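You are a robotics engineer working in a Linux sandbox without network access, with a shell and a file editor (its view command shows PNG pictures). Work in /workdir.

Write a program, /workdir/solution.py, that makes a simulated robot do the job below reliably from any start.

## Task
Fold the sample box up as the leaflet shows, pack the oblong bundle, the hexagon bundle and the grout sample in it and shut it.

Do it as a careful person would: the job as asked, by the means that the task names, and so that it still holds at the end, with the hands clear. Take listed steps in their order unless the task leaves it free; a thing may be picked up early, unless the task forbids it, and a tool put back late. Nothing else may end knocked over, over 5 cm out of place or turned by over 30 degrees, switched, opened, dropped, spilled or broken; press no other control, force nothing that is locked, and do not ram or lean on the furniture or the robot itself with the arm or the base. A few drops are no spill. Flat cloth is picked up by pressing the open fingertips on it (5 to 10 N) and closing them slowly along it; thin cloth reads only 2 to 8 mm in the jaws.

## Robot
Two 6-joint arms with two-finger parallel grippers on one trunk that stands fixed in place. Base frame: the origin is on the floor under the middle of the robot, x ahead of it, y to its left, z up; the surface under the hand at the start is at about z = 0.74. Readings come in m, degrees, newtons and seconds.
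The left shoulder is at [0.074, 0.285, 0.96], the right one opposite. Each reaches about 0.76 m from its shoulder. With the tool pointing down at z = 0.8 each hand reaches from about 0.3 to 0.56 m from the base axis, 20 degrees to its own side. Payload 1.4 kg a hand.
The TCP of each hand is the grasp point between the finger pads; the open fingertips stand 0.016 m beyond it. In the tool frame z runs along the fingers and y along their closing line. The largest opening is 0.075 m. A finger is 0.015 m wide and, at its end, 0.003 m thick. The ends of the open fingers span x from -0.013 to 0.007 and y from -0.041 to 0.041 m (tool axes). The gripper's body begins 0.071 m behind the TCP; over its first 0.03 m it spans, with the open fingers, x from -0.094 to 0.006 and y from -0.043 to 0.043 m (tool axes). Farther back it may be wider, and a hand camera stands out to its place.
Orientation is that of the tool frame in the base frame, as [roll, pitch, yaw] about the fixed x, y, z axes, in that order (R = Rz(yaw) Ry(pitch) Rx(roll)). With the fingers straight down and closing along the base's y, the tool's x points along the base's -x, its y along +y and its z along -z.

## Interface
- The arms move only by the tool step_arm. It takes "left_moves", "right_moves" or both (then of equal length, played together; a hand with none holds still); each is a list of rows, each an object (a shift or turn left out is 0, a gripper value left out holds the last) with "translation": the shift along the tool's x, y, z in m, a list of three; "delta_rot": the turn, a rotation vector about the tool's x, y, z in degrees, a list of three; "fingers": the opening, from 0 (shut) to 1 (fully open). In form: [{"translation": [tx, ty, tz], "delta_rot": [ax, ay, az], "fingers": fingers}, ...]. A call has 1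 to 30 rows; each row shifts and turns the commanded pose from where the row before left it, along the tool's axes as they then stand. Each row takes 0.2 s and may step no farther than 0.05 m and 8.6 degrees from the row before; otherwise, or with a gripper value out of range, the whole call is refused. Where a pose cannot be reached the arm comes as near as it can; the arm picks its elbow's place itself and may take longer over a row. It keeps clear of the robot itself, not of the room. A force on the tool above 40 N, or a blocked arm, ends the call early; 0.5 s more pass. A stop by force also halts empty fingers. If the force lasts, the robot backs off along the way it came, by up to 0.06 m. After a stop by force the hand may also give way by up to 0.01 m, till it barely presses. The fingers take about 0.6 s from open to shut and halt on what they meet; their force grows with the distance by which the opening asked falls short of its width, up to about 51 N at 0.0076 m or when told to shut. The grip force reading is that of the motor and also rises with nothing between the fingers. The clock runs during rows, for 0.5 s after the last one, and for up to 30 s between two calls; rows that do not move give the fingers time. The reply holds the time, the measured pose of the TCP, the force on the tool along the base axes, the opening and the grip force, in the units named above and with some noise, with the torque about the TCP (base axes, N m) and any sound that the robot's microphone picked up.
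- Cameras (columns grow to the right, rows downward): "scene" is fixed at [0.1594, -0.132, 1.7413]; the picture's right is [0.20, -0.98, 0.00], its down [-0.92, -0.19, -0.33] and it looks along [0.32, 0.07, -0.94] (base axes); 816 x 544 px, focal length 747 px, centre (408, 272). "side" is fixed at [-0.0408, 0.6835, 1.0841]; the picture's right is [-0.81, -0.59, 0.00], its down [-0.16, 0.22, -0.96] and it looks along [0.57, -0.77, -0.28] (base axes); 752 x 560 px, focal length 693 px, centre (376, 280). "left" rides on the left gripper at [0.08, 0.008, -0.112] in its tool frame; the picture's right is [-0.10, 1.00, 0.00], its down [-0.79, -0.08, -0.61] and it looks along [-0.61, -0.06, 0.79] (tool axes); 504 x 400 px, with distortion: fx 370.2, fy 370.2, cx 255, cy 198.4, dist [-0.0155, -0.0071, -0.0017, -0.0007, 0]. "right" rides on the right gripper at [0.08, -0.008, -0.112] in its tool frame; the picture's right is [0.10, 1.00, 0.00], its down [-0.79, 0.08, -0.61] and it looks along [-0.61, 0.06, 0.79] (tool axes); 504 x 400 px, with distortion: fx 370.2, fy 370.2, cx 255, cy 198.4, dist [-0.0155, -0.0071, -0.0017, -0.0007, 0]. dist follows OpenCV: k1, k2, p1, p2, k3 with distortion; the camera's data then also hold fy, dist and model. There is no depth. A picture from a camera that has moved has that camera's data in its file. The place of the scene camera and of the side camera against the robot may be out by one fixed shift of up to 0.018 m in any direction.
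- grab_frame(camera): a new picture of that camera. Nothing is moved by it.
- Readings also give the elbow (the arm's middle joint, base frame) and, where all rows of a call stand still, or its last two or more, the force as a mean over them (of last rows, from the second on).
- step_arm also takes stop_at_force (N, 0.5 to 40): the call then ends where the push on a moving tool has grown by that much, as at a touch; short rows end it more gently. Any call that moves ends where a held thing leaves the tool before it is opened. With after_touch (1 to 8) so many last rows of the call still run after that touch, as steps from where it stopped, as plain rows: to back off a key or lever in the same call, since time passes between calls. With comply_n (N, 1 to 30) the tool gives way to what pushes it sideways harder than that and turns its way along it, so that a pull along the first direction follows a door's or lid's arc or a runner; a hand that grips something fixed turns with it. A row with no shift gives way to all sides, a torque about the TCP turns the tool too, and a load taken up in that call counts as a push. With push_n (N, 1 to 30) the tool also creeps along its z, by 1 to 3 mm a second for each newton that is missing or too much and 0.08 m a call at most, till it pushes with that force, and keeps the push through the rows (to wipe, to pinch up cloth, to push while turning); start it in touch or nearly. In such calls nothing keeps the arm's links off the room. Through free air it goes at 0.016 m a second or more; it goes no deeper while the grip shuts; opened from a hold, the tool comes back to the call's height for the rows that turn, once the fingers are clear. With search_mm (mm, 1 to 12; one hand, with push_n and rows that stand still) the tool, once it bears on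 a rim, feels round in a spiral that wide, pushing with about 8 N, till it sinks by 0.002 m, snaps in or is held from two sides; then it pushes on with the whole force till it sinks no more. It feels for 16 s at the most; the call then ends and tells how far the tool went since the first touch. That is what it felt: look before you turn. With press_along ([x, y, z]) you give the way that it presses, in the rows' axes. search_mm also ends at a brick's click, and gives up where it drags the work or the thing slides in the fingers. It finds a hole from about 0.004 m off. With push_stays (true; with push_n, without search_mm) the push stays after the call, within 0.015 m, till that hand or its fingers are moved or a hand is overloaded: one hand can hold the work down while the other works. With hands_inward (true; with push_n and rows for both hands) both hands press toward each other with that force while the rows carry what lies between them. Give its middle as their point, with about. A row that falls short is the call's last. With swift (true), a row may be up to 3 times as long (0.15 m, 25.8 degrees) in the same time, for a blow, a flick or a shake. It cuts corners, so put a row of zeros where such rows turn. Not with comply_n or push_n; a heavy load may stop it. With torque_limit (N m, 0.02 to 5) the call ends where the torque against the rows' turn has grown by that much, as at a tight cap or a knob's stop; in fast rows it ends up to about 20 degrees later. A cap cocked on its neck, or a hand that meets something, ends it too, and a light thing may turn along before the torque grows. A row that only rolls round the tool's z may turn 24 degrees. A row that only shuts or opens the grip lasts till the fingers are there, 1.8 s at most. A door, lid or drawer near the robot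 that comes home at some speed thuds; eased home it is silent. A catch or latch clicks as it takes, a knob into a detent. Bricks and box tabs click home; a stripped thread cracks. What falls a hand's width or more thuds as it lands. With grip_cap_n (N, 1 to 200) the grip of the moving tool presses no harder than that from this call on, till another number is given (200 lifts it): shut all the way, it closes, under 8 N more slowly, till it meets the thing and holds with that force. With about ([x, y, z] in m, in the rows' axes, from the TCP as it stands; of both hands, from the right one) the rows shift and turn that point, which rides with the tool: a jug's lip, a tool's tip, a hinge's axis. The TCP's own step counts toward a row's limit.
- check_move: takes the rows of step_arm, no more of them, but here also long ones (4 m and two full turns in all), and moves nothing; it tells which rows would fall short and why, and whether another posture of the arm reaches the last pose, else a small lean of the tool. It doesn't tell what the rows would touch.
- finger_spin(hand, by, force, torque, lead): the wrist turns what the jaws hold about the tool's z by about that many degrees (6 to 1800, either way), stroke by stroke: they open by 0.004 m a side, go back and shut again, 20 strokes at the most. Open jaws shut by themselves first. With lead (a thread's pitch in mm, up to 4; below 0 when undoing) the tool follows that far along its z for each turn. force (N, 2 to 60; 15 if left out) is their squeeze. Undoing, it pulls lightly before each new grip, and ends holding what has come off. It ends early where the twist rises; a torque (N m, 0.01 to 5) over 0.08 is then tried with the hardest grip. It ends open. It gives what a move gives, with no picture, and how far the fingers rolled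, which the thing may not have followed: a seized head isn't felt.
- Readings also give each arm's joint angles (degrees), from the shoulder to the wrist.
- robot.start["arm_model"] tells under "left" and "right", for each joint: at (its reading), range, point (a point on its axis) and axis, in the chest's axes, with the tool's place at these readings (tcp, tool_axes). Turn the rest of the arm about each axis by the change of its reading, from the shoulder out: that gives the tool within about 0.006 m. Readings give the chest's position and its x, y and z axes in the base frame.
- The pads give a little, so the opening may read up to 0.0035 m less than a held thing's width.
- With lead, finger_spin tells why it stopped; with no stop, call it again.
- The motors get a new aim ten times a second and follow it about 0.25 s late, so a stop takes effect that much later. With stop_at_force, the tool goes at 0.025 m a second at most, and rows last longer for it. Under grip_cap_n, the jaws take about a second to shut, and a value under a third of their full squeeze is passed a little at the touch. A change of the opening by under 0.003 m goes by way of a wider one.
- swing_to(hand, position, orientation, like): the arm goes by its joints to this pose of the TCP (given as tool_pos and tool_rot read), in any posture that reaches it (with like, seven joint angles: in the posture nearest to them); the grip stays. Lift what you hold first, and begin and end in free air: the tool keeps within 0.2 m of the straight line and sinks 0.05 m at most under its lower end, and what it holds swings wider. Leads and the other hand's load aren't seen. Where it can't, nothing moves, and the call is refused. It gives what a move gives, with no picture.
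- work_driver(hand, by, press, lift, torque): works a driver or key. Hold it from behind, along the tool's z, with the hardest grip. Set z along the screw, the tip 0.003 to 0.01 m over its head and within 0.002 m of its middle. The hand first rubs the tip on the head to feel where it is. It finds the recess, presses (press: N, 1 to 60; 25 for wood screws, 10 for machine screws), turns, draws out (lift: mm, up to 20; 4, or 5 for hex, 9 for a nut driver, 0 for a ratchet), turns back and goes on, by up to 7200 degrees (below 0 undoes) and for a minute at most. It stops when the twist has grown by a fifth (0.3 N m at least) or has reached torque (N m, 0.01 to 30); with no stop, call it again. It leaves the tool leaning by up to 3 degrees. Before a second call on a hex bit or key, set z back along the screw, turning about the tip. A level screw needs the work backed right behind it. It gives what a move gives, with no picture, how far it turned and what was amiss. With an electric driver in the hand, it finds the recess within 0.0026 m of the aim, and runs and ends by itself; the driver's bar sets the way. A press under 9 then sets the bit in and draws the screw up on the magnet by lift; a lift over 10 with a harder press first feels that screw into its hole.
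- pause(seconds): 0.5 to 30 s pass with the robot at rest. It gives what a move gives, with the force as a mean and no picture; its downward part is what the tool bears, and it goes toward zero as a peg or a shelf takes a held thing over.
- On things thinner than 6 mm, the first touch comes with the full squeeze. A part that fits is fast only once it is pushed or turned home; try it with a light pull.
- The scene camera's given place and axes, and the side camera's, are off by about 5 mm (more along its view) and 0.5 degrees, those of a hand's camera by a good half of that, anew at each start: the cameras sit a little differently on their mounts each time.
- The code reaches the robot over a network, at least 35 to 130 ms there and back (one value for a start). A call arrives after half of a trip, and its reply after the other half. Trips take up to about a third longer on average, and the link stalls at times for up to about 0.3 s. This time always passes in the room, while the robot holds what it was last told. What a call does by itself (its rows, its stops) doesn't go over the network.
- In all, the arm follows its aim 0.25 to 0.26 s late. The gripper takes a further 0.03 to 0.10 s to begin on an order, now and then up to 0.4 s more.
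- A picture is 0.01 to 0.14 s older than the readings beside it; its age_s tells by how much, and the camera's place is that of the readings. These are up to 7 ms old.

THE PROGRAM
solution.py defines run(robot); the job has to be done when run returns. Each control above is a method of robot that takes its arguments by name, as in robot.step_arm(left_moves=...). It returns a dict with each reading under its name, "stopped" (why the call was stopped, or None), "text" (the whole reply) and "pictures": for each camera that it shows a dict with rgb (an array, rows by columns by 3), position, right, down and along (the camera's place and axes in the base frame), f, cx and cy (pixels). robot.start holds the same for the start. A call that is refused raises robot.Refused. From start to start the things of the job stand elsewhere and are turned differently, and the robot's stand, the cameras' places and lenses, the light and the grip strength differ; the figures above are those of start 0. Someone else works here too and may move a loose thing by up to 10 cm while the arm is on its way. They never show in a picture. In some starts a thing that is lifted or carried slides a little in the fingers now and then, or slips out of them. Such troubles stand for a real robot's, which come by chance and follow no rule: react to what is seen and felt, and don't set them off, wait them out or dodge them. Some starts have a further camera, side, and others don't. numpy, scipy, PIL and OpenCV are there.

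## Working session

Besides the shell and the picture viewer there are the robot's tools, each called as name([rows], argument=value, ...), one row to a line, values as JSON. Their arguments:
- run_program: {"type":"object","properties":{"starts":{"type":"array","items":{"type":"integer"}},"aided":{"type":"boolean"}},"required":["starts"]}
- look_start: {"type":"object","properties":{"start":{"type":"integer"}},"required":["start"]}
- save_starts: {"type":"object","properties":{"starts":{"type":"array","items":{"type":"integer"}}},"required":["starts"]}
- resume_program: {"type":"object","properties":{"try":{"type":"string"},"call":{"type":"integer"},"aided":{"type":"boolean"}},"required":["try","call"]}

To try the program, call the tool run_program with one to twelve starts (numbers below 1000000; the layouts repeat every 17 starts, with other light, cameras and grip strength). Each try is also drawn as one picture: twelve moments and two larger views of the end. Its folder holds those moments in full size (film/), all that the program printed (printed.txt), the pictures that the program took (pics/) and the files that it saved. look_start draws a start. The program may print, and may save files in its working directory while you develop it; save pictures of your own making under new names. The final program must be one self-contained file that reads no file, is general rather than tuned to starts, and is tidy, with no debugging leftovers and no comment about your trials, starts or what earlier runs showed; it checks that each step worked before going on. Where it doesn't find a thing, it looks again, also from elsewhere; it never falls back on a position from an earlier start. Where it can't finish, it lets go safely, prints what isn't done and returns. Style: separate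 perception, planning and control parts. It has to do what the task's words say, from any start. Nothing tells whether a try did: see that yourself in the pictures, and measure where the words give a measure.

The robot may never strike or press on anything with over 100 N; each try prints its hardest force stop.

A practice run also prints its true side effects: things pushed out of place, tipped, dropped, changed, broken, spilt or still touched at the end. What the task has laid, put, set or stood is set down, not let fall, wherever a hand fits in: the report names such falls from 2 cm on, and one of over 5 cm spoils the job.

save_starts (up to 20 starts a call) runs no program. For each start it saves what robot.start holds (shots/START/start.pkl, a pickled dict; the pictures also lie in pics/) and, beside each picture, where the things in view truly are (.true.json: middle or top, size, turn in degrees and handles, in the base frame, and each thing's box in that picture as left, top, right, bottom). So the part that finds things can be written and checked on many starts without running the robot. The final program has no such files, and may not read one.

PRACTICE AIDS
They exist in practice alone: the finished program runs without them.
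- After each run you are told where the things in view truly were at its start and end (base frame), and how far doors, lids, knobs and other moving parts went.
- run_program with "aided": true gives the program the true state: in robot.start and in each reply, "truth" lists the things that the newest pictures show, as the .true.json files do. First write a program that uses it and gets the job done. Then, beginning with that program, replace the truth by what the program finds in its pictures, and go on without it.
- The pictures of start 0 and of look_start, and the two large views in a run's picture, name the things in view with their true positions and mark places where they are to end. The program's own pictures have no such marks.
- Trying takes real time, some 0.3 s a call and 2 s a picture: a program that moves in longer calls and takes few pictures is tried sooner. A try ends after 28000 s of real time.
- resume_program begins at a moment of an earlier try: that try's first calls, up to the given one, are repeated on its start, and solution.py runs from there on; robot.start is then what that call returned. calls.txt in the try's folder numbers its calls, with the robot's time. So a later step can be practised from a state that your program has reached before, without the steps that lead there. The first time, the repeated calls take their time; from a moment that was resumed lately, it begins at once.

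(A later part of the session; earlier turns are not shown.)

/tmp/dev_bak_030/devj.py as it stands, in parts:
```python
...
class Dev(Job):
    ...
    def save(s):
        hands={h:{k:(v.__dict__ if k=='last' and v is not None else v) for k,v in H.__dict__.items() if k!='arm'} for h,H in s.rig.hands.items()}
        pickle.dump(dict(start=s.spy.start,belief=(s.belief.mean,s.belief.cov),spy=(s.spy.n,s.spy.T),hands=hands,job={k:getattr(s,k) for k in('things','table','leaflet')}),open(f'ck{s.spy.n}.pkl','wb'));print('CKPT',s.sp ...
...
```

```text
truly, parts that move: sample box back wall turns from 90 (shut) to 0 (open) degrees: -0 at the start, -0.5 to 90.5 on the way, 87.9 at the end; sample box left front ear turns from 90 (shut) to 0 (open) degrees: -0 at the start, -44.3 to 150.3 on the way, 89.6 at the end; sample box left side turns from 90 (shut) to 0 (open) degrees: 0 at the start, 0 to 151.3 on the way, 89.6 at the end; sample box left back ear turns from 90 (shut) to 0 (open) degrees: 0 at the start, -46.3 to 149.8 on the way, 89.5 at the end; sample box right side turns from 90 (shut) to 0 (open) degrees: 0 at the start, 0 to 158 on the way, 90.2 at the end; sample box front wall turns from 90 (shut) to 0 (open) degrees: -0 at the start, -0.3 to 90.5 on the way, 89.4 at the end; sample box right back ear turns from 90 (shut) to 0 (open) degrees: 0 at the start, -68.4 to 150.5 on the way, 90 at the end; sample box lid turns from 90 (shut) to 0 (open) degrees: 0 at the start, -0.5 to 93.9 on the way, 93.9 at the end
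packing the hexagon bundle: it is not where it was
The box is folded, packed and shut.

start 176: the program ran to its end; ended at 1253 s after 929 calls; force stops 1, the hardest at 40 N; side effects: none; picture: runs/061_start176/film.png
truly, at the start (base frame, m): sample box middle [0.405, 0.032, 0.741], turned -18.0 degrees; oblong bundle middle [0.535, -0.259, 0.75], turned -61.0 degrees; sample box inside top [0.405, 0.033, 0.743], turned -18.0 degrees; hexagon bundle middle [0.381, -0.212, 0.75], turned -151.0 degrees; grout sample middle [0.598, -0.146, 0.755], turned 53.0 degrees; sample box left side middle [0.294, 0.069, 0.741], turned to 0.0 degrees (shut 90.0, open 0.0); sample box left front ear middle [0.26, -0.033, 0.741], turned to -0.0 degrees (shut 90.0, open 0.0); sample box left back ear middle [0.328, 0.17, 0.741], turned to 0.0 degrees (shut 90.0, open 0.0); sample box inner wall middle [0.353, -0.124, 0.741], turned to -0.0 degrees (shut 90.0, open 0.0); sample box front wall middle [0.371, -0.07, 0.741], turned to -0.0 degrees (shut 90.0, open 0.0); sample box wall top middle [0.362, -0.097, 0.741], turned to -0.0 degrees (shut 90.0, open 0.0); sample box back wall middle [0.439, 0.133, 0.741], turned to -0.0 degrees (shut 90.0, open 0.0); sample box right front ear middle [0.482, -0.107, 0.741], turned to -0.0 degrees (shut 90.0, open 0.0); sample box left lid wing middle [0.371, 0.267, 0.741], turned to 0.0 degrees (shut 90.0, open 0.0); sample box right side middle [0.516, -0.005, 0.741], turned to 0.0 degrees (shut 90.0, open 0.0); sample box lid middle [0.471, 0.23, 0.741], turned to 0.0 degrees (shut 90.0, open 0.0)
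truly, at the end (base frame, m): sample box middle [0.45, -0.096, 0.741], turned 1.0 degrees; oblong bundle middle [0.413, -0.086, 0.753], turned 91.0 degrees; sample box inside top [0.45, -0.094, 0.743], turned 1.0 degrees; hexagon bundle middle [0.484, -0.056, 0.753], turned 61.0 degrees; grout sample middle [0.485, -0.121, 0.758], turned -18.0 degrees; sample box wall top middle [0.451, -0.174, 0.793], turned to 87.6 degrees (shut 90.0, open 0.0); sample box lid middle [0.45, -0.089, 0.79], turned to 94.4 degrees (shut 90.0, open 0.0); sample box inner wall middle [0.451, -0.171, 0.768], turned to 91.6 degrees (shut 90.0, open 0.0); sample box front wall middle [0.451, -0.178, 0.767], turned to 89.4 degrees (shut 90.0, open 0.0); sample box lid flap middle [0.451, -0.166, 0.766], turned to 85.3 degrees (shut 90.0, open 0.0); sample box left front ear middle [0.389, -0.175, 0.767], turned to 89.6 degrees (shut 90.0, open 0.0); sample box right front ear middle [0.514, -0.173, 0.767], turned to 89.6 degrees (shut 90.0, open 0.0); sample box left lid wing middle [0.367, -0.093, 0.77], turned to 99.8 degrees (shut 90.0, open 0.0); sample box left side middle [0.359, -0.097, 0.767], turned to 89.6 degrees (shut 90.0, open 0.0); sample box right lid wing middle [0.534, -0.09, 0.77], turned to 98.4 degrees (shut 90.0, open 0.0); sample box right side middle [0.542, -0.094, 0.767], turned to 90.3 degrees (shut 90.0, open 0.0)
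truly, parts that move: sample box left side turns from 90 (shut) to 0 (open) degrees: 0 at the start, 0 to 145.7 on the way, 89.6 at the end; sample box left front ear turns from 90 (shut) to 0 (open) degrees: -0 at the start, -26.5 to 149.7 on the way, 89.6 at the end; sample box left back ear turns from 90 (shut) to 0 (open) degrees: 0 at the start, -26.4 to 149.9 on the way, 89.5 at the end; sample box inner wall turns from 90 (shut) to 0 (open) degrees: -0 at the start, -0 to 137.6 on the way, 91.6 at the end; sample box front wall turns from 90 (shut) to 0 (open) degrees: -0 at the start, -0.3 to 90.6 on the way, 89.4 at the end; sample box wall top turns from 90 (shut) to 0 (open) degrees: -0 at the start, -0 to 89.7 on the way, 87.6 at the end; sample box back wall turns from 90 (shut) to 0 (open) degrees: -0 at the start, -2.1 to 90.5 on the way, 87.7 at the end; sample box right front ear turns from 90 (shut) to 0 (open) degrees: -0 at the start, -67.4 to 149.8 on the way, 89.6 at the end
The box is folded, packed and shut.

start 177: the program ran to its end; ended at 1299 s after 926 calls; force stops 1, the hardest at 40 N; side effects: none; picture: runs/061_start177/film.png
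truly, at the start (base frame, m): sample box middle [0.443, 0.143, 0.741], turned -9.0 degrees; oblong bundle middle [0.386, -0.288, 0.75], turned -101.0 degrees; sample box inside top [0.443, 0.145, 0.743], turned -9.0 degrees; hexagon bundle middle [0.457, -0.166, 0.75], turned 74.0 degrees; grout sample middle [0.518, -0.301, 0.755], turned 31.0 degrees; sample box left front ear middle [0.311, 0.056, 0.741], turned to -0.0 degrees (shut 90.0, open 0.0); sample box left side middle [0.328, 0.162, 0.741], turned to 0.0 degrees (shut 90.0, open 0.0); sample box front wall middle [0.426, 0.038, 0.741], turned to -0.0 degrees (shut 90.0, open 0.0); sample box wall top middle [0.422, 0.009, 0.741], turned to -0.0 degrees (shut 90.0, open 0.0); sample box inner wall middle [0.417, -0.019, 0.741], turned to -0.0 degrees (shut 90.0, open 0.0); sample box left back ear middle [0.345, 0.267, 0.741], turned to 0.0 degrees (shut 90.0, open 0.0); sample box back wall middle [0.46, 0.249, 0.741], turned to -0.0 degrees (shut 90.0, open 0.0); sample box right front ear middle [0.542, 0.019, 0.741], turned to -0.0 degrees (shut 90.0, open 0.0); sample box right side middle [0.559, 0.125, 0.741], turned to 0.0 degrees (shut 90.0, open 0.0); sample box left lid wing middle [0.372, 0.37, 0.741], turned to 0.0 degrees (shut 90.0, open 0.0); sample box right back ear middle [0.576, 0.23, 0.741], turned to 0.0 degrees (shut 90.0, open 0.0)
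truly, at the end (base frame, m): sample box middle [0.45, -0.079, 0.741], turned 2.0 degrees; oblong bundle middle [0.487, -0.063, 0.753], turned -86.0 degrees; hexagon bundle middle [0.412, -0.044, 0.753], turned 82.0 degrees; grout sample middle [0.416, -0.104, 0.758], turned -149.0 degrees; sample box wall top middle [0.453, -0.158, 0.793], turned to 87.8 degrees (shut 90.0, open 0.0); sample box lid middle [0.449, -0.072, 0.792], turned to 93.1 degrees (shut 90.0, open 0.0); sample box lid flap middle [0.453, -0.149, 0.769], turned to 86.7 degrees (shut 90.0, open 0.0); sample box inner wall middle [0.453, -0.154, 0.768], turned to 91.4 degrees (shut 90.0, open 0.0); sample box front wall middle [0.453, -0.161, 0.767], turned to 89.4 degrees (shut 90.0, open 0.0); sample box left front ear middle [0.391, -0.16, 0.767], turned to 89.6 degrees (shut 90.0, open 0.0); sample box right front ear middle [0.515, -0.155, 0.767], turned to 89.6 degrees (shut 90.0, open 0.0); sample box left lid wing middle [0.367, -0.079, 0.772], turned to 103.0 degrees (shut 90.0, open 0.0); sample box left side middle [0.358, -0.083, 0.767], turned to 90.4 degrees (shut 90.0, open 0.0); sample box right lid wing middle [0.533, -0.071, 0.772], turned to 100.9 degrees (shut 90.0, open 0.0); sample box right side middle [0.541, -0.075, 0.767], turned to 90.6 degrees (shut 90.0, open 0.0); sample box back wall middle [0.446, 0.003, 0.767], turned to 87.6 degrees (shut 90.0, open 0.0)
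truly, parts that move: sample box left front ear turns from 90 (shut) to 0 (open) degrees: -0 at the start, -71.5 to 149.8 on the way, 89.6 at the end; sample box left side turns from 90 (shut) to 0 (open) degrees: 0 at the start, 0 to 158.8 on the way, 90.4 at the end; sample box front wall turns from 90 (shut) to 0 (open) degrees: -0 at the start, -0.3 to 90.6 on the way, 89.4 at the end; sample box wall top turns from 90 (shut) to 0 (open) degrees: -0 at the start, -0.1 to 89.1 on the way, 87.8 at the end; sample box inner wall turns from 90 (shut) to 0 (open) degrees: -0 at the start, -0 to 137.2 on the way, 91.4 at the end; sample box left back ear turns from 90 (shut) to 0 (open) degrees: 0 at the start, -71.4 to 150.2 on the way, 89.5 at the end; sample box back wall turns from 90 (shut) to 0 (open) degrees: -0 at the start, -1.2 to 90.5 on the way, 87.6 at the end; sample box right front ear turns from 90 (shut) to 0 (open) degrees: -0 at the start, -70.7 to 149.8 on the way, 89.6 at the end
The box is folded, packed and shut.

start 178: the program ran to its end; ended at 1299 s after 1006 calls; force stops 1, the hardest at 40 N; side effects: none; picture: runs/061_start178/film.png
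truly, at the start (base frame, m): sample box middle [0.395, 0.108, 0.741], turned 39.0 degrees; oblong bundle middle [0.495, -0.144, 0.75], turned -123.0 degrees; sample box inside top [0.394, 0.11, 0.743], turned 39.0 degrees; hexagon bundle middle [0.321, -0.141, 0.75], turned 14.0 degrees; grout sample middle [0.515, -0.251, 0.755], turned -102.0 degrees; sample box left side middle [0.304, 0.035, 0.741], turned to 0.0 degrees (shut 90.0, open 0.0); sample box left back ear middle [0.237, 0.118, 0.741], turned to 0.0 degrees (shut 90.0, open 0.0); sample box back wall middle [0.328, 0.192, 0.741], turned to -0.0 degrees (shut 90.0, open 0.0); sample box left front ear middle [0.371, -0.049, 0.741], turned to -0.0 degrees (shut 90.0, open 0.0); sample box front wall middle [0.462, 0.024, 0.741], turned to -0.0 degrees (shut 90.0, open 0.0); sample box wall top middle [0.48, 0.002, 0.741], turned to -0.0 degrees (shut 90.0, open 0.0); sample box right side middle [0.487, 0.181, 0.741], turned to -0.0 degrees (shut 90.0, open 0.0); sample box left lid wing middle [0.179, 0.208, 0.741], turned to 0.0 degrees (shut 90.0, open 0.0); sample box inner wall middle [0.498, -0.02, 0.741], turned to -0.0 degrees (shut 90.0, open 0.0); sample box lid middle [0.264, 0.272, 0.741], turned to -0.0 degrees (shut 90.0, open 0.0); sample box right back ear middle [0.42, 0.265, 0.741], turned to 0.0 degrees (shut 90.0, open 0.0)
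truly, at the end (base frame, m): sample box middle [0.444, -0.094, 0.741], turned 1.0 degrees; oblong bundle middle [0.479, -0.083, 0.753], turned -89.0 degrees; sample box inside top [0.444, -0.093, 0.743], turned 1.0 degrees; hexagon bundle middle [0.408, -0.053, 0.753], turned -39.0 degrees; grout sample middle [0.409, -0.115, 0.758], turned 129.0 degrees; sample box wall top middle [0.446, -0.173, 0.793], turned to 89.2 degrees (shut 90.0, open 0.0); sample box lid middle [0.444, -0.088, 0.789], turned to 93.4 degrees (shut 90.0, open 0.0); sample box inner wall middle [0.446, -0.169, 0.767], turned to 90.0 degrees (shut 90.0, open 0.0); sample box front wall middle [0.446, -0.176, 0.767], turned to 89.4 degrees (shut 90.0, open 0.0); sample box lid flap middle [0.446, -0.165, 0.765], turned to 86.6 degrees (shut 90.0, open 0.0); sample box left front ear middle [0.384, -0.174, 0.767], turned to 89.6 degrees (shut 90.0, open 0.0); sample box right front ear middle [0.508, -0.171, 0.767], turned to 89.6 degrees (shut 90.0, open 0.0); sample box left lid wing middle [0.361, -0.093, 0.77], turned to 99.6 degrees (shut 90.0, open 0.0); sample box left side middle [0.353, -0.096, 0.767], turned to 89.5 degrees (shut 90.0, open 0.0); sample box right lid wing middle [0.528, -0.089, 0.77], turned to 99.0 degrees (shut 90.0, open 0.0); sample box right side middle [0.536, -0.092, 0.767], turned to 89.5 degrees (shut 90.0, open 0.0)
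truly, parts that move: sample box left side turns from 90 (shut) to 0 (open) degrees: 0 at the start, 0 to 151.7 on the way, 89.5 at the end; sample box left back ear turns from 90 (shut) to 0 (open) degrees: 0 at the start, -48.4 to 149.6 on the way, 89.5 at the end; sample box back wall turns from 90 (shut) to 0 (open) degrees: -0 at the start, -0.9 to 90.5 on the way, 89 at the end; sample box left front ear turns from 90 (shut) to 0 (open) degrees: -0 at the start, -43.2 to 150.1 on the way, 89.6 at the end; sample box front wall turns from 90 (shut) to 0 (open) degrees: -0 at the start, -0.3 to 90.5 on the way, 89.4 at the end; sample box wall top turns from 90 (shut) to 0 (open) degrees: -0 at the start, -0.1 to 97 on the way, 89.2 at the end; sample box right side turns from 90 (shut) to 0 (open) degrees: -0 at the start, -0 to 159.5 on the way, 89.5 at the end; sample box left lid wing turns from 90 (shut) to 0 (open) degrees: 0 at the start, 0 to 167.5 on the way, 99.6 at the end
The box is folded, packed and shut.

start 179: the program ran to its end; ended at 1278 s after 954 calls; force stops 0; side effects: none; picture: runs/061_start179/film.png
truly, at the start (base frame, m): sample box middle [0.431, -0.001, 0.741], turned 9.0 degrees; oblong bundle middle [0.42, -0.293, 0.75], turned 106.0 degrees; sample box inside top [0.43, 0.001, 0.743], turned 9.0 degrees; hexagon bundle middle [0.314, -0.195, 0.75], turned 2.0 degrees; grout sample middle [0.696, -0.176, 0.755], turned 122.0 degrees; sample box left back ear middle [0.298, 0.086, 0.741], turned to 0.0 degrees (shut 90.0, open 0.0); sample box left side middle [0.315, -0.02, 0.741], turned to 0.0 degrees (shut 90.0, open 0.0); sample box left lid wing middle [0.291, 0.192, 0.741], turned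 to 0.0 degrees (shut 90.0, open 0.0); sample box back wall middle [0.413, 0.105, 0.741], turned to -0.0 degrees (shut 90.0, open 0.0); sample box left front ear middle [0.333, -0.126, 0.741], turned to -0.0 degrees (shut 90.0, open 0.0); sample box inner wall middle [0.457, -0.163, 0.741], turned to -0.0 degrees (shut 90.0, open 0.0); sample box wall top middle [0.453, -0.135, 0.741], turned to -0.0 degrees (shut 90.0, open 0.0); sample box front wall middle [0.448, -0.106, 0.741], turned to -0.0 degrees (shut 90.0, open 0.0); sample box lid middle [0.397, 0.206, 0.741], turned to 0.0 degrees (shut 90.0, open 0.0); sample box right back ear middle [0.529, 0.124, 0.741], turned to 0.0 degrees (shut 90.0, open 0.0); sample box right side middle [0.546, 0.019, 0.741], turned to 0.0 degrees (shut 90.0, open 0.0)
truly, at the end (base frame, m): sample box middle [0.46, -0.096, 0.741], turned 1.0 degrees; oblong bundle middle [0.424, -0.086, 0.753], turned 90.0 degrees; sample box inside top [0.459, -0.094, 0.743], turned 1.0 degrees; hexagon bundle middle [0.496, -0.052, 0.753], turned -159.0 degrees; grout sample middle [0.497, -0.117, 0.758], turned -75.0 degrees; sample box wall top middle [0.461, -0.174, 0.793], turned to 85.1 degrees (shut 90.0, open 0.0); sample box lid flap middle [0.461, -0.166, 0.776], turned to 88.7 degrees (shut 90.0, open 0.0); sample box lid middle [0.459, -0.088, 0.795], turned to 90.8 degrees (shut 90.0, open 0.0); sample box inner wall middle [0.461, -0.17, 0.768], turned to 94.1 degrees (shut 90.0, open 0.0); sample box front wall middle [0.461, -0.177, 0.767], turned to 89.5 degrees (shut 90.0, open 0.0); sample box left front ear middle [0.399, -0.175, 0.767], turned to 89.6 degrees (shut 90.0, open 0.0); sample box right front ear middle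 [0.523, -0.173, 0.767], turned to 89.6 degrees (shut 90.0, open 0.0); sample box left lid wing middle [0.376, -0.094, 0.776], turned to 100.7 degrees (shut 90.0, open 0.0); sample box left side middle [0.368, -0.097, 0.767], turned to 89.4 degrees (shut 90.0, open 0.0); sample box right lid wing middle [0.543, -0.091, 0.776], turned to 99.1 degrees (shut 90.0, open 0.0); sample box right side middle [0.551, -0.094, 0.767], turned to 89.4 degrees (shut 90.0, open 0.0)
truly, parts that move: sample box left back ear turns from 90 (shut) to 0 (open) degrees: 0 at the start, -8 to 149.8 on the way, 89.4 at the end; sample box left side turns from 90 (shut) to 0 (open) degrees: 0 at the start, 0 to 138.5 on the way, 89.4 at the end; sample box left lid wing turns from 90 (shut) to 0 (open) degrees: 0 at the start, 0 to 168.7 on the way, 100.7 at the end; sample box back wall turns from 90 (shut) to 0 (open) degrees: -0 at the start, -2.6 to 90.5 on the way, 87.4 at the end; sample box left front ear turns from 90 (shut) to 0 (open) degrees: -0 at the start, -8 to 150.4 on the way, 89.6 at the end; sample box inner wall turns from 90 (shut) to 0 (open) degrees: -0 at the start, -0 to 118.9 on the way, 94.1 at the end; sample box wall top turns from 90 (shut) to 0 (open) degrees: -0 at the start, -0 to 85.8 on the way, 85.1 at the end; sample box front wall turns from 90 (shut) to 0 (open) degrees: -0 at the start, -0.3 to 90.8 on the way, 89.5 at the end
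packing the grout sample: it is not where it was
The box is folded, packed and shut.

start 180: the program ran to its end; ended at 1461 s after 1033 calls; force stops 1, the hardest at 40 N; side effects: none; picture: runs/061_start180/film.png
truly, at the start (base frame, m): sample box middle [0.37, 0.226, 0.741], turned 5.0 degrees; oblong bundle middle [0.485, -0.237, 0.75], turned 25.0 degrees; sample box inside top [0.369, 0.227, 0.743], turned 5.0 degrees; hexagon bundle middle [0.308, -0.148, 0.75], turned 164.0 degrees; grout sample middle [0.247, 0.006, 0.755], turned 98.0 degrees; sample box left front ear middle [0.262, 0.109, 0.741], turned to -0.0 degrees (shut 90.0, open 0.0); sample box left side middle [0.253, 0.216, 0.741], turned to 0.0 degrees (shut 90.0, open 0.0); sample box front wall middle [0.378, 0.119, 0.741], turned to -0.0 degrees (shut 90.0, open 0.0); sample box wall top middle [0.381, 0.09, 0.741], turned to -0.0 degrees (shut 90.0, open 0.0); sample box inner wall middle [0.383, 0.062, 0.741], turned to -0.0 degrees (shut 90.0, open 0.0); sample box left back ear middle [0.244, 0.322, 0.741], turned to 0.0 degrees (shut 90.0, open 0.0); sample box right front ear middle [0.495, 0.128, 0.741], turned to -0.0 degrees (shut 90.0, open 0.0); sample box back wall middle [0.361, 0.333, 0.741], turned to -0.0 degrees (shut 90.0, open 0.0); sample box right side middle [0.486, 0.235, 0.741], turned to 0.0 degrees (shut 90.0, open 0.0); sample box right back ear middle [0.477, 0.342, 0.741], turned to 0.0 degrees (shut 90.0, open 0.0); sample box left lid wing middle [0.246, 0.429, 0.741], turned to 0.0 degrees (shut 90.0, open 0.0)
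truly, at the end (base frame, m): sample box middle [0.452, -0.1, 0.741], turned 0.0 degrees; oblong bundle middle [0.415, -0.09, 0.753], turned 89.0 degrees; sample box inside top [0.452, -0.098, 0.743], turned 0.0 degrees; hexagon bundle middle [0.486, -0.06, 0.753], turned -150.0 degrees; grout sample middle [0.487, -0.123, 0.758], turned -114.0 degrees; sample box wall top middle [0.452, -0.178, 0.793], turned to 83.1 degrees (shut 90.0, open 0.0); sample box lid flap middle [0.452, -0.17, 0.774], turned to 88.2 degrees (shut 90.0, open 0.0); sample box lid middle [0.452, -0.092, 0.794], turned to 91.4 degrees (shut 90.0, open 0.0); sample box inner wall middle [0.452, -0.174, 0.768], turned to 96.0 degrees (shut 90.0, open 0.0); sample box front wall middle [0.452, -0.181, 0.767], turned to 89.5 degrees (shut 90.0, open 0.0); sample box left front ear middle [0.389, -0.178, 0.767], turned to 89.6 degrees (shut 90.0, open 0.0); sample box right front ear middle [0.514, -0.179, 0.767], turned to 89.6 degrees (shut 90.0, open 0.0); sample box left lid wing middle [0.369, -0.095, 0.775], turned to 101.2 degrees (shut 90.0, open 0.0); sample box right lid wing middle [0.537, -0.097, 0.775], turned to 97.9 degrees (shut 90.0, open 0.0); sample box left side middle [0.361, -0.099, 0.767], turned to 89.5 degrees (shut 90.0, open 0.0); sample box right side middle [0.544, -0.1, 0.767], turned to 89.9 degrees (shut 90.0, open 0.0)
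truly, parts that move: sample box left front ear turns from 90 (shut) to 0 (open) degrees: -0 at the start, -16.7 to 150.4 on the way, 89.6 at the end; sample box left side turns from 90 (shut) to 0 (open) degrees: 0 at the start, 0 to 144.1 on the way, 89.5 at the end; sample box front wall turns from 90 (shut) to 0 (open) degrees: -0 at the start, -0.3 to 90.5 on the way, 89.5 at the end; sample box wall top turns from 90 (shut) to 0 (open) degrees: -0 at the start, -0 to 85.3 on the way, 83.1 at the end; sample box inner wall turns from 90 (shut) to 0 (open) degrees: -0 at the start, -0 to 127.5 on the way, 96 at the end; sample box left back ear turns from 90 (shut) to 0 (open) degrees: 0 at the start, -22.1 to 150 on the way, 89.4 at the end; sample box right front ear turns from 90 (shut) to 0 (open) degrees: -0 at the start, -76.7 to 150 on the way, 89.6 at the end; sample box back wall turns from 90 (shut) to 0 (open) degrees: -0 at the start, -3.3 to 90.5 on the way, 87.5 at the end
the far side: a move was stopped: out of reach
the front wall's edge: the box is not bent as it seemed
The box is folded, packed and shut.

start 184: the program ran to its end; ended at 1296 s after 959 calls; force stops 1, the hardest at 40 N; side effects: none; picture: runs/061_start184/film.png
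truly, at the start (base frame, m): sample box middle [0.319, 0.077, 0.741], turned -16.0 degrees; oblong bundle middle [0.438, -0.375, 0.75], turned -168.0 degrees; sample box inside top [0.319, 0.079, 0.743], turned -16.0 degrees; hexagon bundle middle [0.422, -0.221, 0.75], turned -175.0 degrees; grout sample middle [0.462, -0.143, 0.755], turned -177.0 degrees; sample box front wall middle [0.29, -0.026, 0.741], turned to -0.0 degrees (shut 90.0, open 0.0); sample box wall top middle [0.282, -0.054, 0.741], turned to -0.0 degrees (shut 90.0, open 0.0); sample box left front ear middle [0.177, 0.005, 0.741], turned to -0.0 degrees (shut 90.0, open 0.0); sample box left side middle [0.206, 0.109, 0.741], turned to -0.0 degrees (shut 90.0, open 0.0); sample box inner wall middle [0.275, -0.081, 0.741], turned to -0.0 degrees (shut 90.0, open 0.0); sample box right front ear middle [0.403, -0.058, 0.741], turned to -0.0 degrees (shut 90.0, open 0.0); sample box right side middle [0.432, 0.046, 0.741], turned to 0.0 degrees (shut 90.0, open 0.0); sample box back wall middle [0.348, 0.181, 0.741], turned to -0.0 degrees (shut 90.0, open 0.0); sample box left back ear middle [0.235, 0.212, 0.741], turned to 0.0 degrees (shut 90.0, open 0.0); sample box right back ear middle [0.46, 0.149, 0.741], turned to 0.0 degrees (shut 90.0, open 0.0); sample box lid middle [0.375, 0.279, 0.741], turned to 0.0 degrees (shut 90.0, open 0.0)
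truly, at the end (base frame, m): sample box middle [0.443, -0.087, 0.741], turned 3.0 degrees; oblong bundle middle [0.407, -0.079, 0.753], turned -87.0 degrees; sample box inside top [0.443, -0.085, 0.743], turned 3.0 degrees; hexagon bundle middle [0.476, -0.047, 0.753], turned -7.0 degrees; grout sample middle [0.481, -0.109, 0.758], turned -124.0 degrees; sample box wall top middle [0.447, -0.165, 0.793], turned to 84.3 degrees (shut 90.0, open 0.0); sample box lid middle [0.443, -0.08, 0.793], turned to 91.8 degrees (shut 90.0, open 0.0); sample box lid flap middle [0.446, -0.157, 0.773], turned to 87.8 degrees (shut 90.0, open 0.0); sample box inner wall middle [0.447, -0.162, 0.768], turned to 94.8 degrees (shut 90.0, open 0.0); sample box front wall middle [0.447, -0.169, 0.767], turned to 89.5 degrees (shut 90.0, open 0.0); sample box right front ear middle [0.509, -0.162, 0.767], turned to 89.6 degrees (shut 90.0, open 0.0); sample box left lid wing middle [0.36, -0.087, 0.774], turned to 102.1 degrees (shut 90.0, open 0.0); sample box left side middle [0.351, -0.091, 0.767], turned to 89.5 degrees (shut 90.0, open 0.0); sample box right lid wing middle [0.526, -0.079, 0.774], turned to 100.1 degrees (shut 90.0, open 0.0); sample box right side middle [0.535, -0.083, 0.767], turned to 89.5 degrees (shut 90.0, open 0.0); sample box back wall middle [0.439, -0.004, 0.767], turned to 87.5 degrees (shut 90.0, open 0.0)
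truly, parts that move: sample box front wall turns from 90 (shut) to 0 (open) degrees: -0 at the start, -0.3 to 90.5 on the way, 89.5 at the end; sample box wall top turns from 90 (shut) to 0 (open) degrees: -0 at the start, -0 to 86 on the way, 84.3 at the end; sample box left front ear turns from 90 (shut) to 0 (open) degrees: -0 at the start, -13.2 to 149.8 on the way, 89.6 at the end; sample box left side turns from 90 (shut) to 0 (open) degrees: -0 at the start, -0 to 142.6 on the way, 89.5 at the end; sample box inner wall turns from 90 (shut) to 0 (open) degrees: -0 at the start, -0 to 130.8 on the way, 94.8 at the end; sample box right front ear turns from 90 (shut) to 0 (open) degrees: -0 at the start, -27.9 to 149.8 on the way, 89.6 at the end; sample box right side turns from 90 (shut) to 0 (open) degrees: 0 at the start, 0 to 146.7 on the way, 89.5 at the end; sample box back wall turns from 90 (shut) to 0 (open) degrees: -0 at the start, -2 to 90.5 on the way, 87.5 at the end
the far side: a move was stopped: stopped in row 7 (right hand): the arm was blocked (hand on something outside); the commanded pose is now the measured one
The box is folded, packed and shut.

start 186: the program ran to its end; ended at 1416 s after 1011 calls; force stops 0; side effects: none; picture: runs/061_start186/film.png
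truly, at the start (base frame, m): sample box middle [0.352, 0.128, 0.741], turned 44.0 degrees; oblong bundle middle [0.527, -0.093, 0.75], turned -17.0 degrees; sample box inside top [0.351, 0.13, 0.743], turned 44.0 degrees; hexagon bundle middle [0.624, -0.027, 0.75], turned 105.0 degrees; grout sample middle [0.289, -0.089, 0.755], turned 103.0 degrees; sample box back wall middle [0.277, 0.205, 0.741], turned to -0.0 degrees (shut 90.0, open 0.0); sample box left back ear middle [0.194, 0.123, 0.741], turned to 0.0 degrees (shut 90.0, open 0.0); sample box left side middle [0.268, 0.047, 0.741], turned to 0.0 degrees (shut 90.0, open 0.0); sample box right back ear middle [0.362, 0.286, 0.741], turned to 0.0 degrees (shut 90.0, open 0.0); sample box right side middle [0.436, 0.21, 0.741], turned to 0.0 degrees (shut 90.0, open 0.0); sample box left front ear middle [0.343, -0.03, 0.741], turned to -0.0 degrees (shut 90.0, open 0.0); sample box lid middle [0.206, 0.278, 0.741], turned to 0.0 degrees (shut 90.0, open 0.0); sample box front wall middle [0.427, 0.051, 0.741], turned to -0.0 degrees (shut 90.0, open 0.0); sample box left lid wing middle [0.127, 0.206, 0.741], turned to 0.0 degrees (shut 90.0, open 0.0); sample box wall top middle [0.447, 0.031, 0.741], turned to -0.0 degrees (shut 90.0, open 0.0); sample box right lid wing middle [0.28, 0.355, 0.741], turned to 0.0 degrees (shut 90.0, open 0.0)
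truly, at the end (base frame, m): sample box middle [0.414, -0.084, 0.741], turned 31.0 degrees; oblong bundle middle [0.38, -0.093, 0.753], turned 122.0 degrees; sample box inside top [0.413, -0.083, 0.743], turned 31.0 degrees; hexagon bundle middle [0.426, -0.026, 0.753], turned -99.0 degrees; grout sample middle [0.46, -0.083, 0.758], turned 112.0 degrees; sample box wall top middle [0.455, -0.151, 0.793], turned to 86.0 degrees (shut 90.0, open 0.0); sample box lid middle [0.411, -0.078, 0.79], turned to 93.9 degrees (shut 90.0, open 0.0); sample box inner wall middle [0.453, -0.148, 0.768], turned to 93.2 degrees (shut 90.0, open 0.0); sample box lid flap middle [0.45, -0.144, 0.767], turned to 85.8 degrees (shut 90.0, open 0.0); sample box front wall middle [0.456, -0.154, 0.767], turned to 89.5 degrees (shut 90.0, open 0.0); sample box left front ear middle [0.401, -0.183, 0.767], turned to 89.6 degrees (shut 90.0, open 0.0); sample box left lid wing middle [0.341, -0.123, 0.771], turned to 102.1 degrees (shut 90.0, open 0.0); sample box left side middle [0.336, -0.131, 0.767], turned to 89.5 degrees (shut 90.0, open 0.0); sample box right front ear middle [0.508, -0.119, 0.767], turned to 89.6 degrees (shut 90.0, open 0.0); sample box right lid wing middle [0.484, -0.037, 0.771], turned to 100.0 degrees (shut 90.0, open 0.0); sample box right side middle [0.493, -0.037, 0.767], turned to 90.2 degrees (shut 90.0, open 0.0)
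truly, parts that move: sample box back wall turns from 90 (shut) to 0 (open) degrees: -0 at the start, -2.5 to 90.5 on the way, 87.7 at the end; sample box left back ear turns from 90 (shut) to 0 (open) degrees: 0 at the start, -28.5 to 149 on the way, 89.4 at the end; sample box left side turns from 90 (shut) to 0 (open) degrees: 0 at the start, 0 to 146.9 on the way, 89.5 at the end; sample box right back ear turns from 90 (shut) to 0 (open) degrees: 0 at the start, -70.3 to 150.3 on the way, 89.5 at the end; sample box right side turns from 90 (shut) to 0 (open) degrees: 0 at the start, 0 to 158.5 on the way, 90.2 at the end; sample box left front ear turns from 90 (shut) to 0 (open) degrees: -0 at the start, -26.3 to 150 on the way, 89.6 at the end; sample box lid turns from 90 (shut) to 0 (open) degrees: 0 at the start, -0.3 to 93.9 on the way, 93.9 at the end; sample box front wall turns from 90 (shut) to 0 (open) degrees: -0 at the start, -0.3 to 90.6 on the way, 89.5 at the end
the front wall's edge: the box is not bent as it seemed
The box is folded, packed and shut.
```

```bash
cd /workdir; cmp solution.py bak/061/solution.py && echo same; ls runs/061_start173 runs/061_start173/film; ls runs/061_start173/pics | tail -60; cat dev/mont.py
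```

```text
same
runs/061_start173:
calls.txt
film
film.png
pics
printed.txt
solution.py

runs/061_start173/film:
00_0s.png
01_181s.png
02_441s.png
03_689s.png
04_759s.png
05_852s.png
06_962s.png
07_1050s.png
08_1138s.png
09_1228s.png
10_1306s.png
11_1385s.png
891_scene.json
891_scene.png
892_left.json
892_left.png
903_left.json
903_left.png
904_right.json
904_right.png
905_scene.json
905_scene.png
916_left.json
916_left.png
917_right.json
917_right.png
918_scene.json
918_scene.png
919_right.json
919_right.png
926_right.json
926_right.png
927_left.json
927_left.png
928_scene.json
928_scene.png
934_right.json
934_right.png
937_left.json
937_left.png
938_right.json
938_right.png
939_scene.json
939_scene.png
940_right.json
940_right.png
949_right.json
949_right.png
950_left.json
950_left.png
951_scene.json
951_scene.png
958_right.json
958_right.png
961_right.json
961_right.png
962_left.json
962_left.png
963_scene.json
963_scene.png
991_left.json
991_left.png
992_right.json
992_right.png
993_scene.json
993_scene.png
997_left.json
997_left.png
998_right.json
998_right.png
999_scene.json
999_scene.png
import sys,glob
from PIL import Image,ImageDraw
# mont.py run cols width name...
run=glob.glob('/workdir/runs/'+(sys.argv[1] if '_' in sys.argv[1] else '%03d_*'%int(sys.argv[1])))[0];cols=int(sys.argv[2]);w=int(sys.argv[3])
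fs=[]
for n in sys.argv[4:]: fs+=sorted(glob.glob(f'{run}/pics/{n}*.png')+glob.glob(f'{run}/{n}*.png')+glob.glob(f'{run}/{n}*.jpg'))
h=int(w*.78);M=Image.new('RGB',(cols*w,-(-len(fs)//cols)*h))
for i,f in enumerate(fs):
    im=Image.open(f).convert('RGB');k=min(w/im.width,h/im.height);im=im.resize((int(im.width*k),int(im.height*k)),Image.LANCZOS);ImageDraw.Draw(im).text((3,3),f.split('/')[-1],fill=(255,255,0));M.paste(im,(i%cols*w,i//cols*h))
M.save('/tmp/m.png')
```

View /workdir/runs/061_start173/film.png

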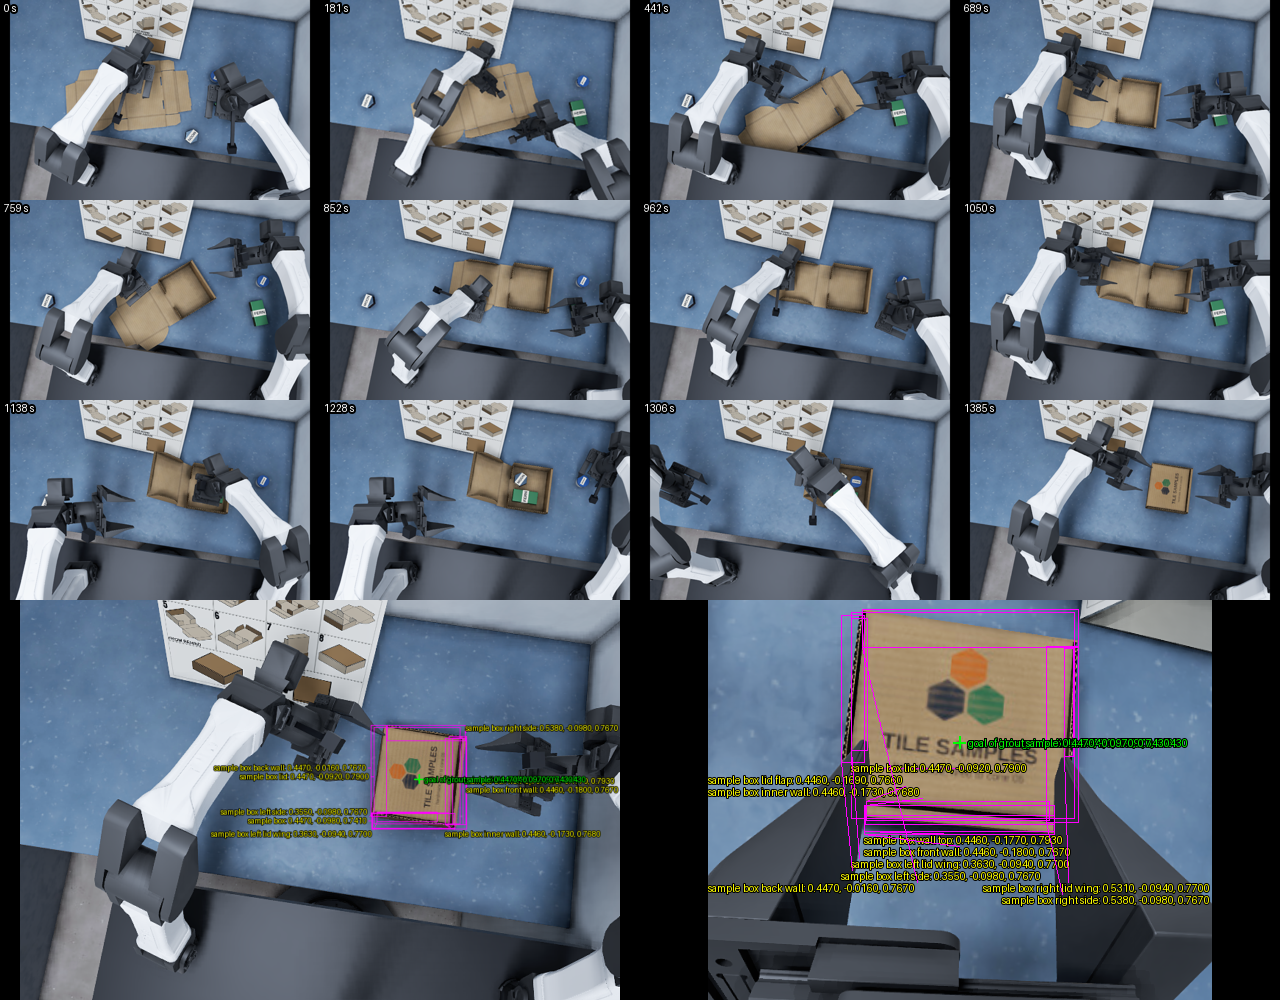

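```bash
cd /workdir; python3 - <<'E'
import glob
from PIL import Image,ImageDraw
fs=[sorted(glob.glob(d+'/film/11_*'))[0] for d in sorted(glob.glob('runs/061_start*'))]
w,h=480,320
M=Image.new('RGB',(4*w,3*h))
for i,f in enumerate(fs):
    im=Image.open(f).convert('RGB').resize((w,h),Image.LANCZOS);ImageDraw.Draw(im).text((3,3),f.split('/')[1],fill=(255,255,0));M.paste(im,(i%4*w,i//4*h))
M.save('/tmp/ends.png')
E
cmp solution.py runs/061_start173/solution.py && echo "same as run"
grep -n "^import\|^from" solution.py; grep -n -i "trial\|debug\|truth\|imwrite\|np.save\|np.load\|earlier run\|start [0-9]" solution.py; grep -n "print(" solution.py; python3 -m pyflakes solution.py 2>&1 | head; cat runs/061_start*/printed.txt; grep -il "thud" runs/061_start*/calls.txt; grep -i "stopp\|limit" runs/061_start*/calls.txt | cut -c1-220 | head -30
```

```text
same as run
8:import contextlib
9:import copy
10:import re
12:import cv2
13:import numpy as np
14:from scipy.spatial.transform import Rotation as Rot
649:def rough_guesses(belief, view, panels, trials=1000):
672:        draws = guesses[random.integers(len(guesses), size=trials)] + shrink * random.normal(size=(trials, len(root)))
673:        pixels = outline.pixels[rim] + (draws @ flow.T).reshape(trials, -1, 2)
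806:            trials = np.tile(x, (len(steps), 1))
808:                trials[:, at[name]] += share * steps
809:            frames = belief.frames(trials)
811:            scores -= doubt((trials - belief.mean)[:, index], prior).sum(1) + 1e3 * ~possible(frames)
812:            x = trials[scores.argmax()]
836:        trials = best[np.arange(count) % len(best)]
837:        trials[len(best):, index] += share * random.normal(size=(count - len(best), len(index))) * spreads
838:        frames = belief.frames(trials)
840:        best = trials[np.argsort(1e3 * ~possible(frames) - scores)[:4]]
2240:                print("%s: %s" % (what, surprise))
2243:                print("%s: %s" % (what, trouble))
2330:                print("looking at the box: %s" % trouble)
2778:            print("shutting the lid: the finger has slipped off the flap")
3087:        print("Gave up on %s. Not done: %s." % (failure, ", ".join(undone)))
3089:        print("The box is folded, packed and shut.")
python3.13: No module named pyflakes
The box is folded, packed and shut.
the far side: a move was stopped: stopped in row 1 (right hand): the arm was blocked (hand on something outside); the commanded pose is now the measured one
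the near side: a move was stopped: stopped in row 2 (left hand): the force on the tool passed its limit at 40 N (the readings are from after the stop); the commanded pose is now the measured one
The box is folded, packed and shut.
packing the hexagon bundle: it is not where it was
The box is folded, packed and shut.
The box is folded, packed and shut.
The box is folded, packed and shut.
The box is folded, packed and shut.
packing the grout sample: it is not where it was
The box is folded, packed and shut.
the far side: a move was stopped: out of reach
the front wall's edge: the box is not bent as it seemed
The box is folded, packed and shut.
the far side: a move was stopped: stopped in row 7 (right hand): the arm was blocked (hand on something outside); the commanded pose is now the measured one
The box is folded, packed and shut.
the front wall's edge: the box is not bent as it seemed
The box is folded, packed and shut.
```

View /tmp/ends.png

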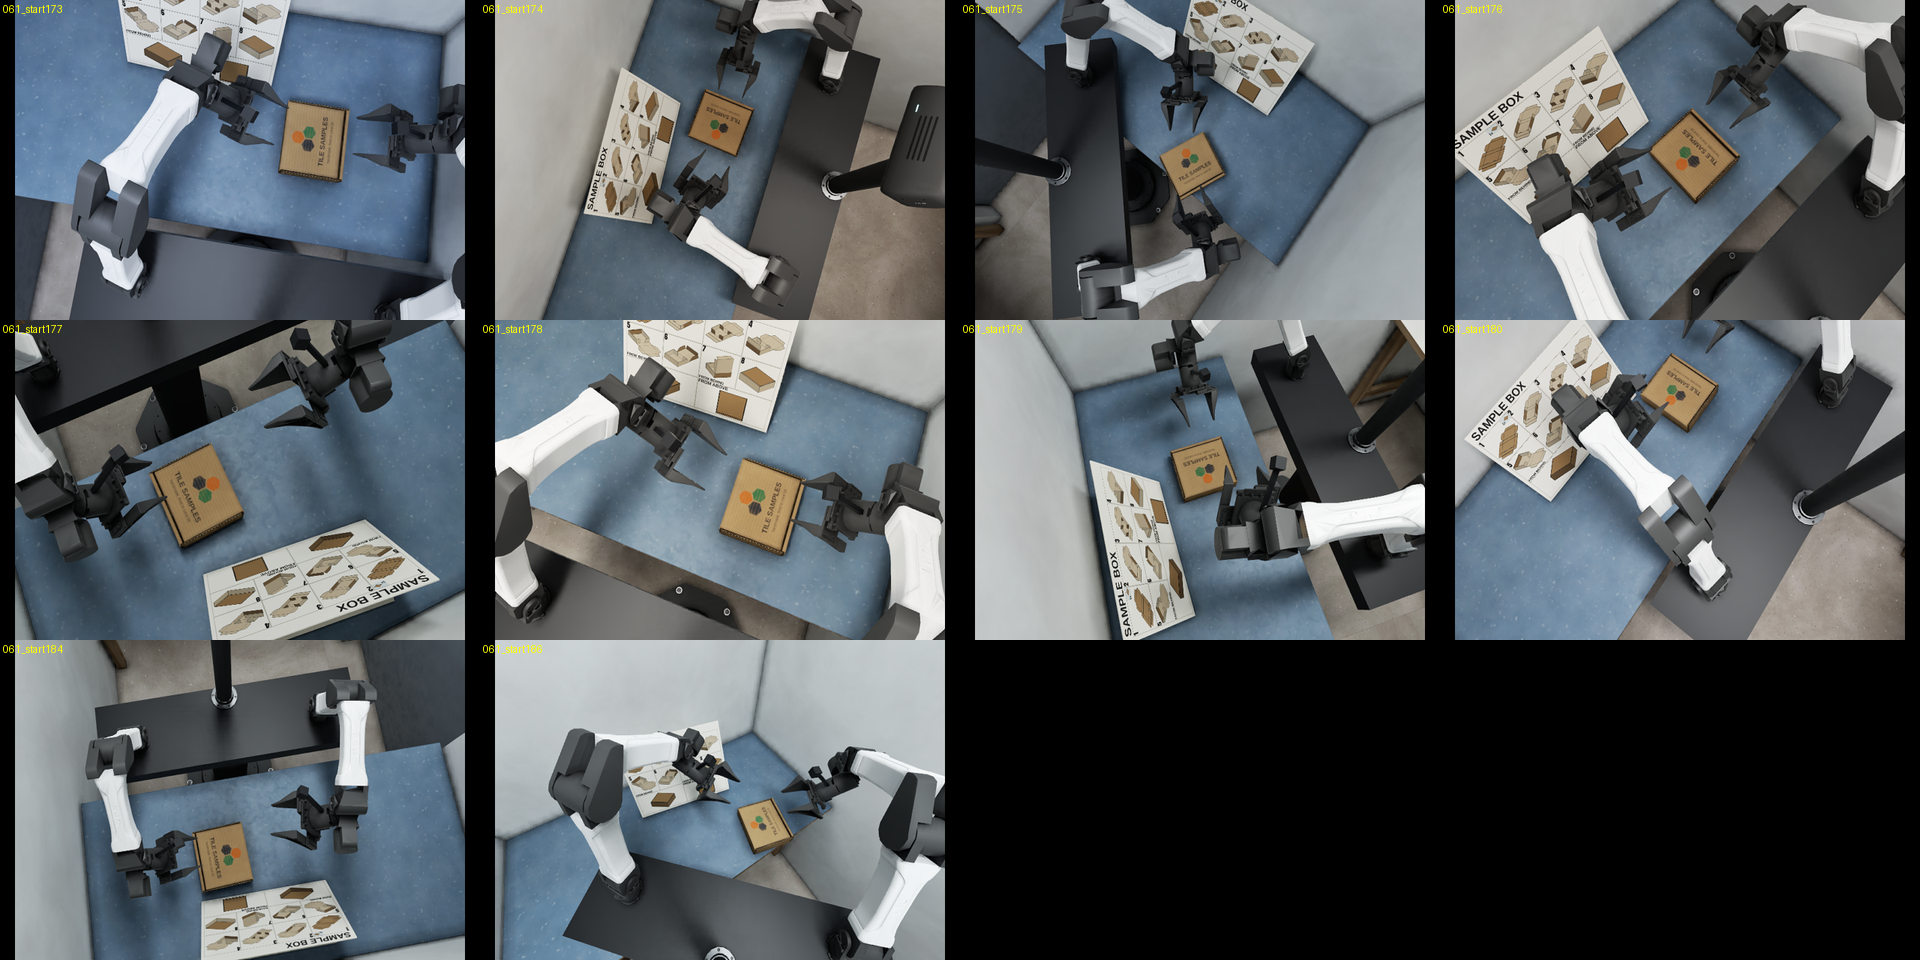

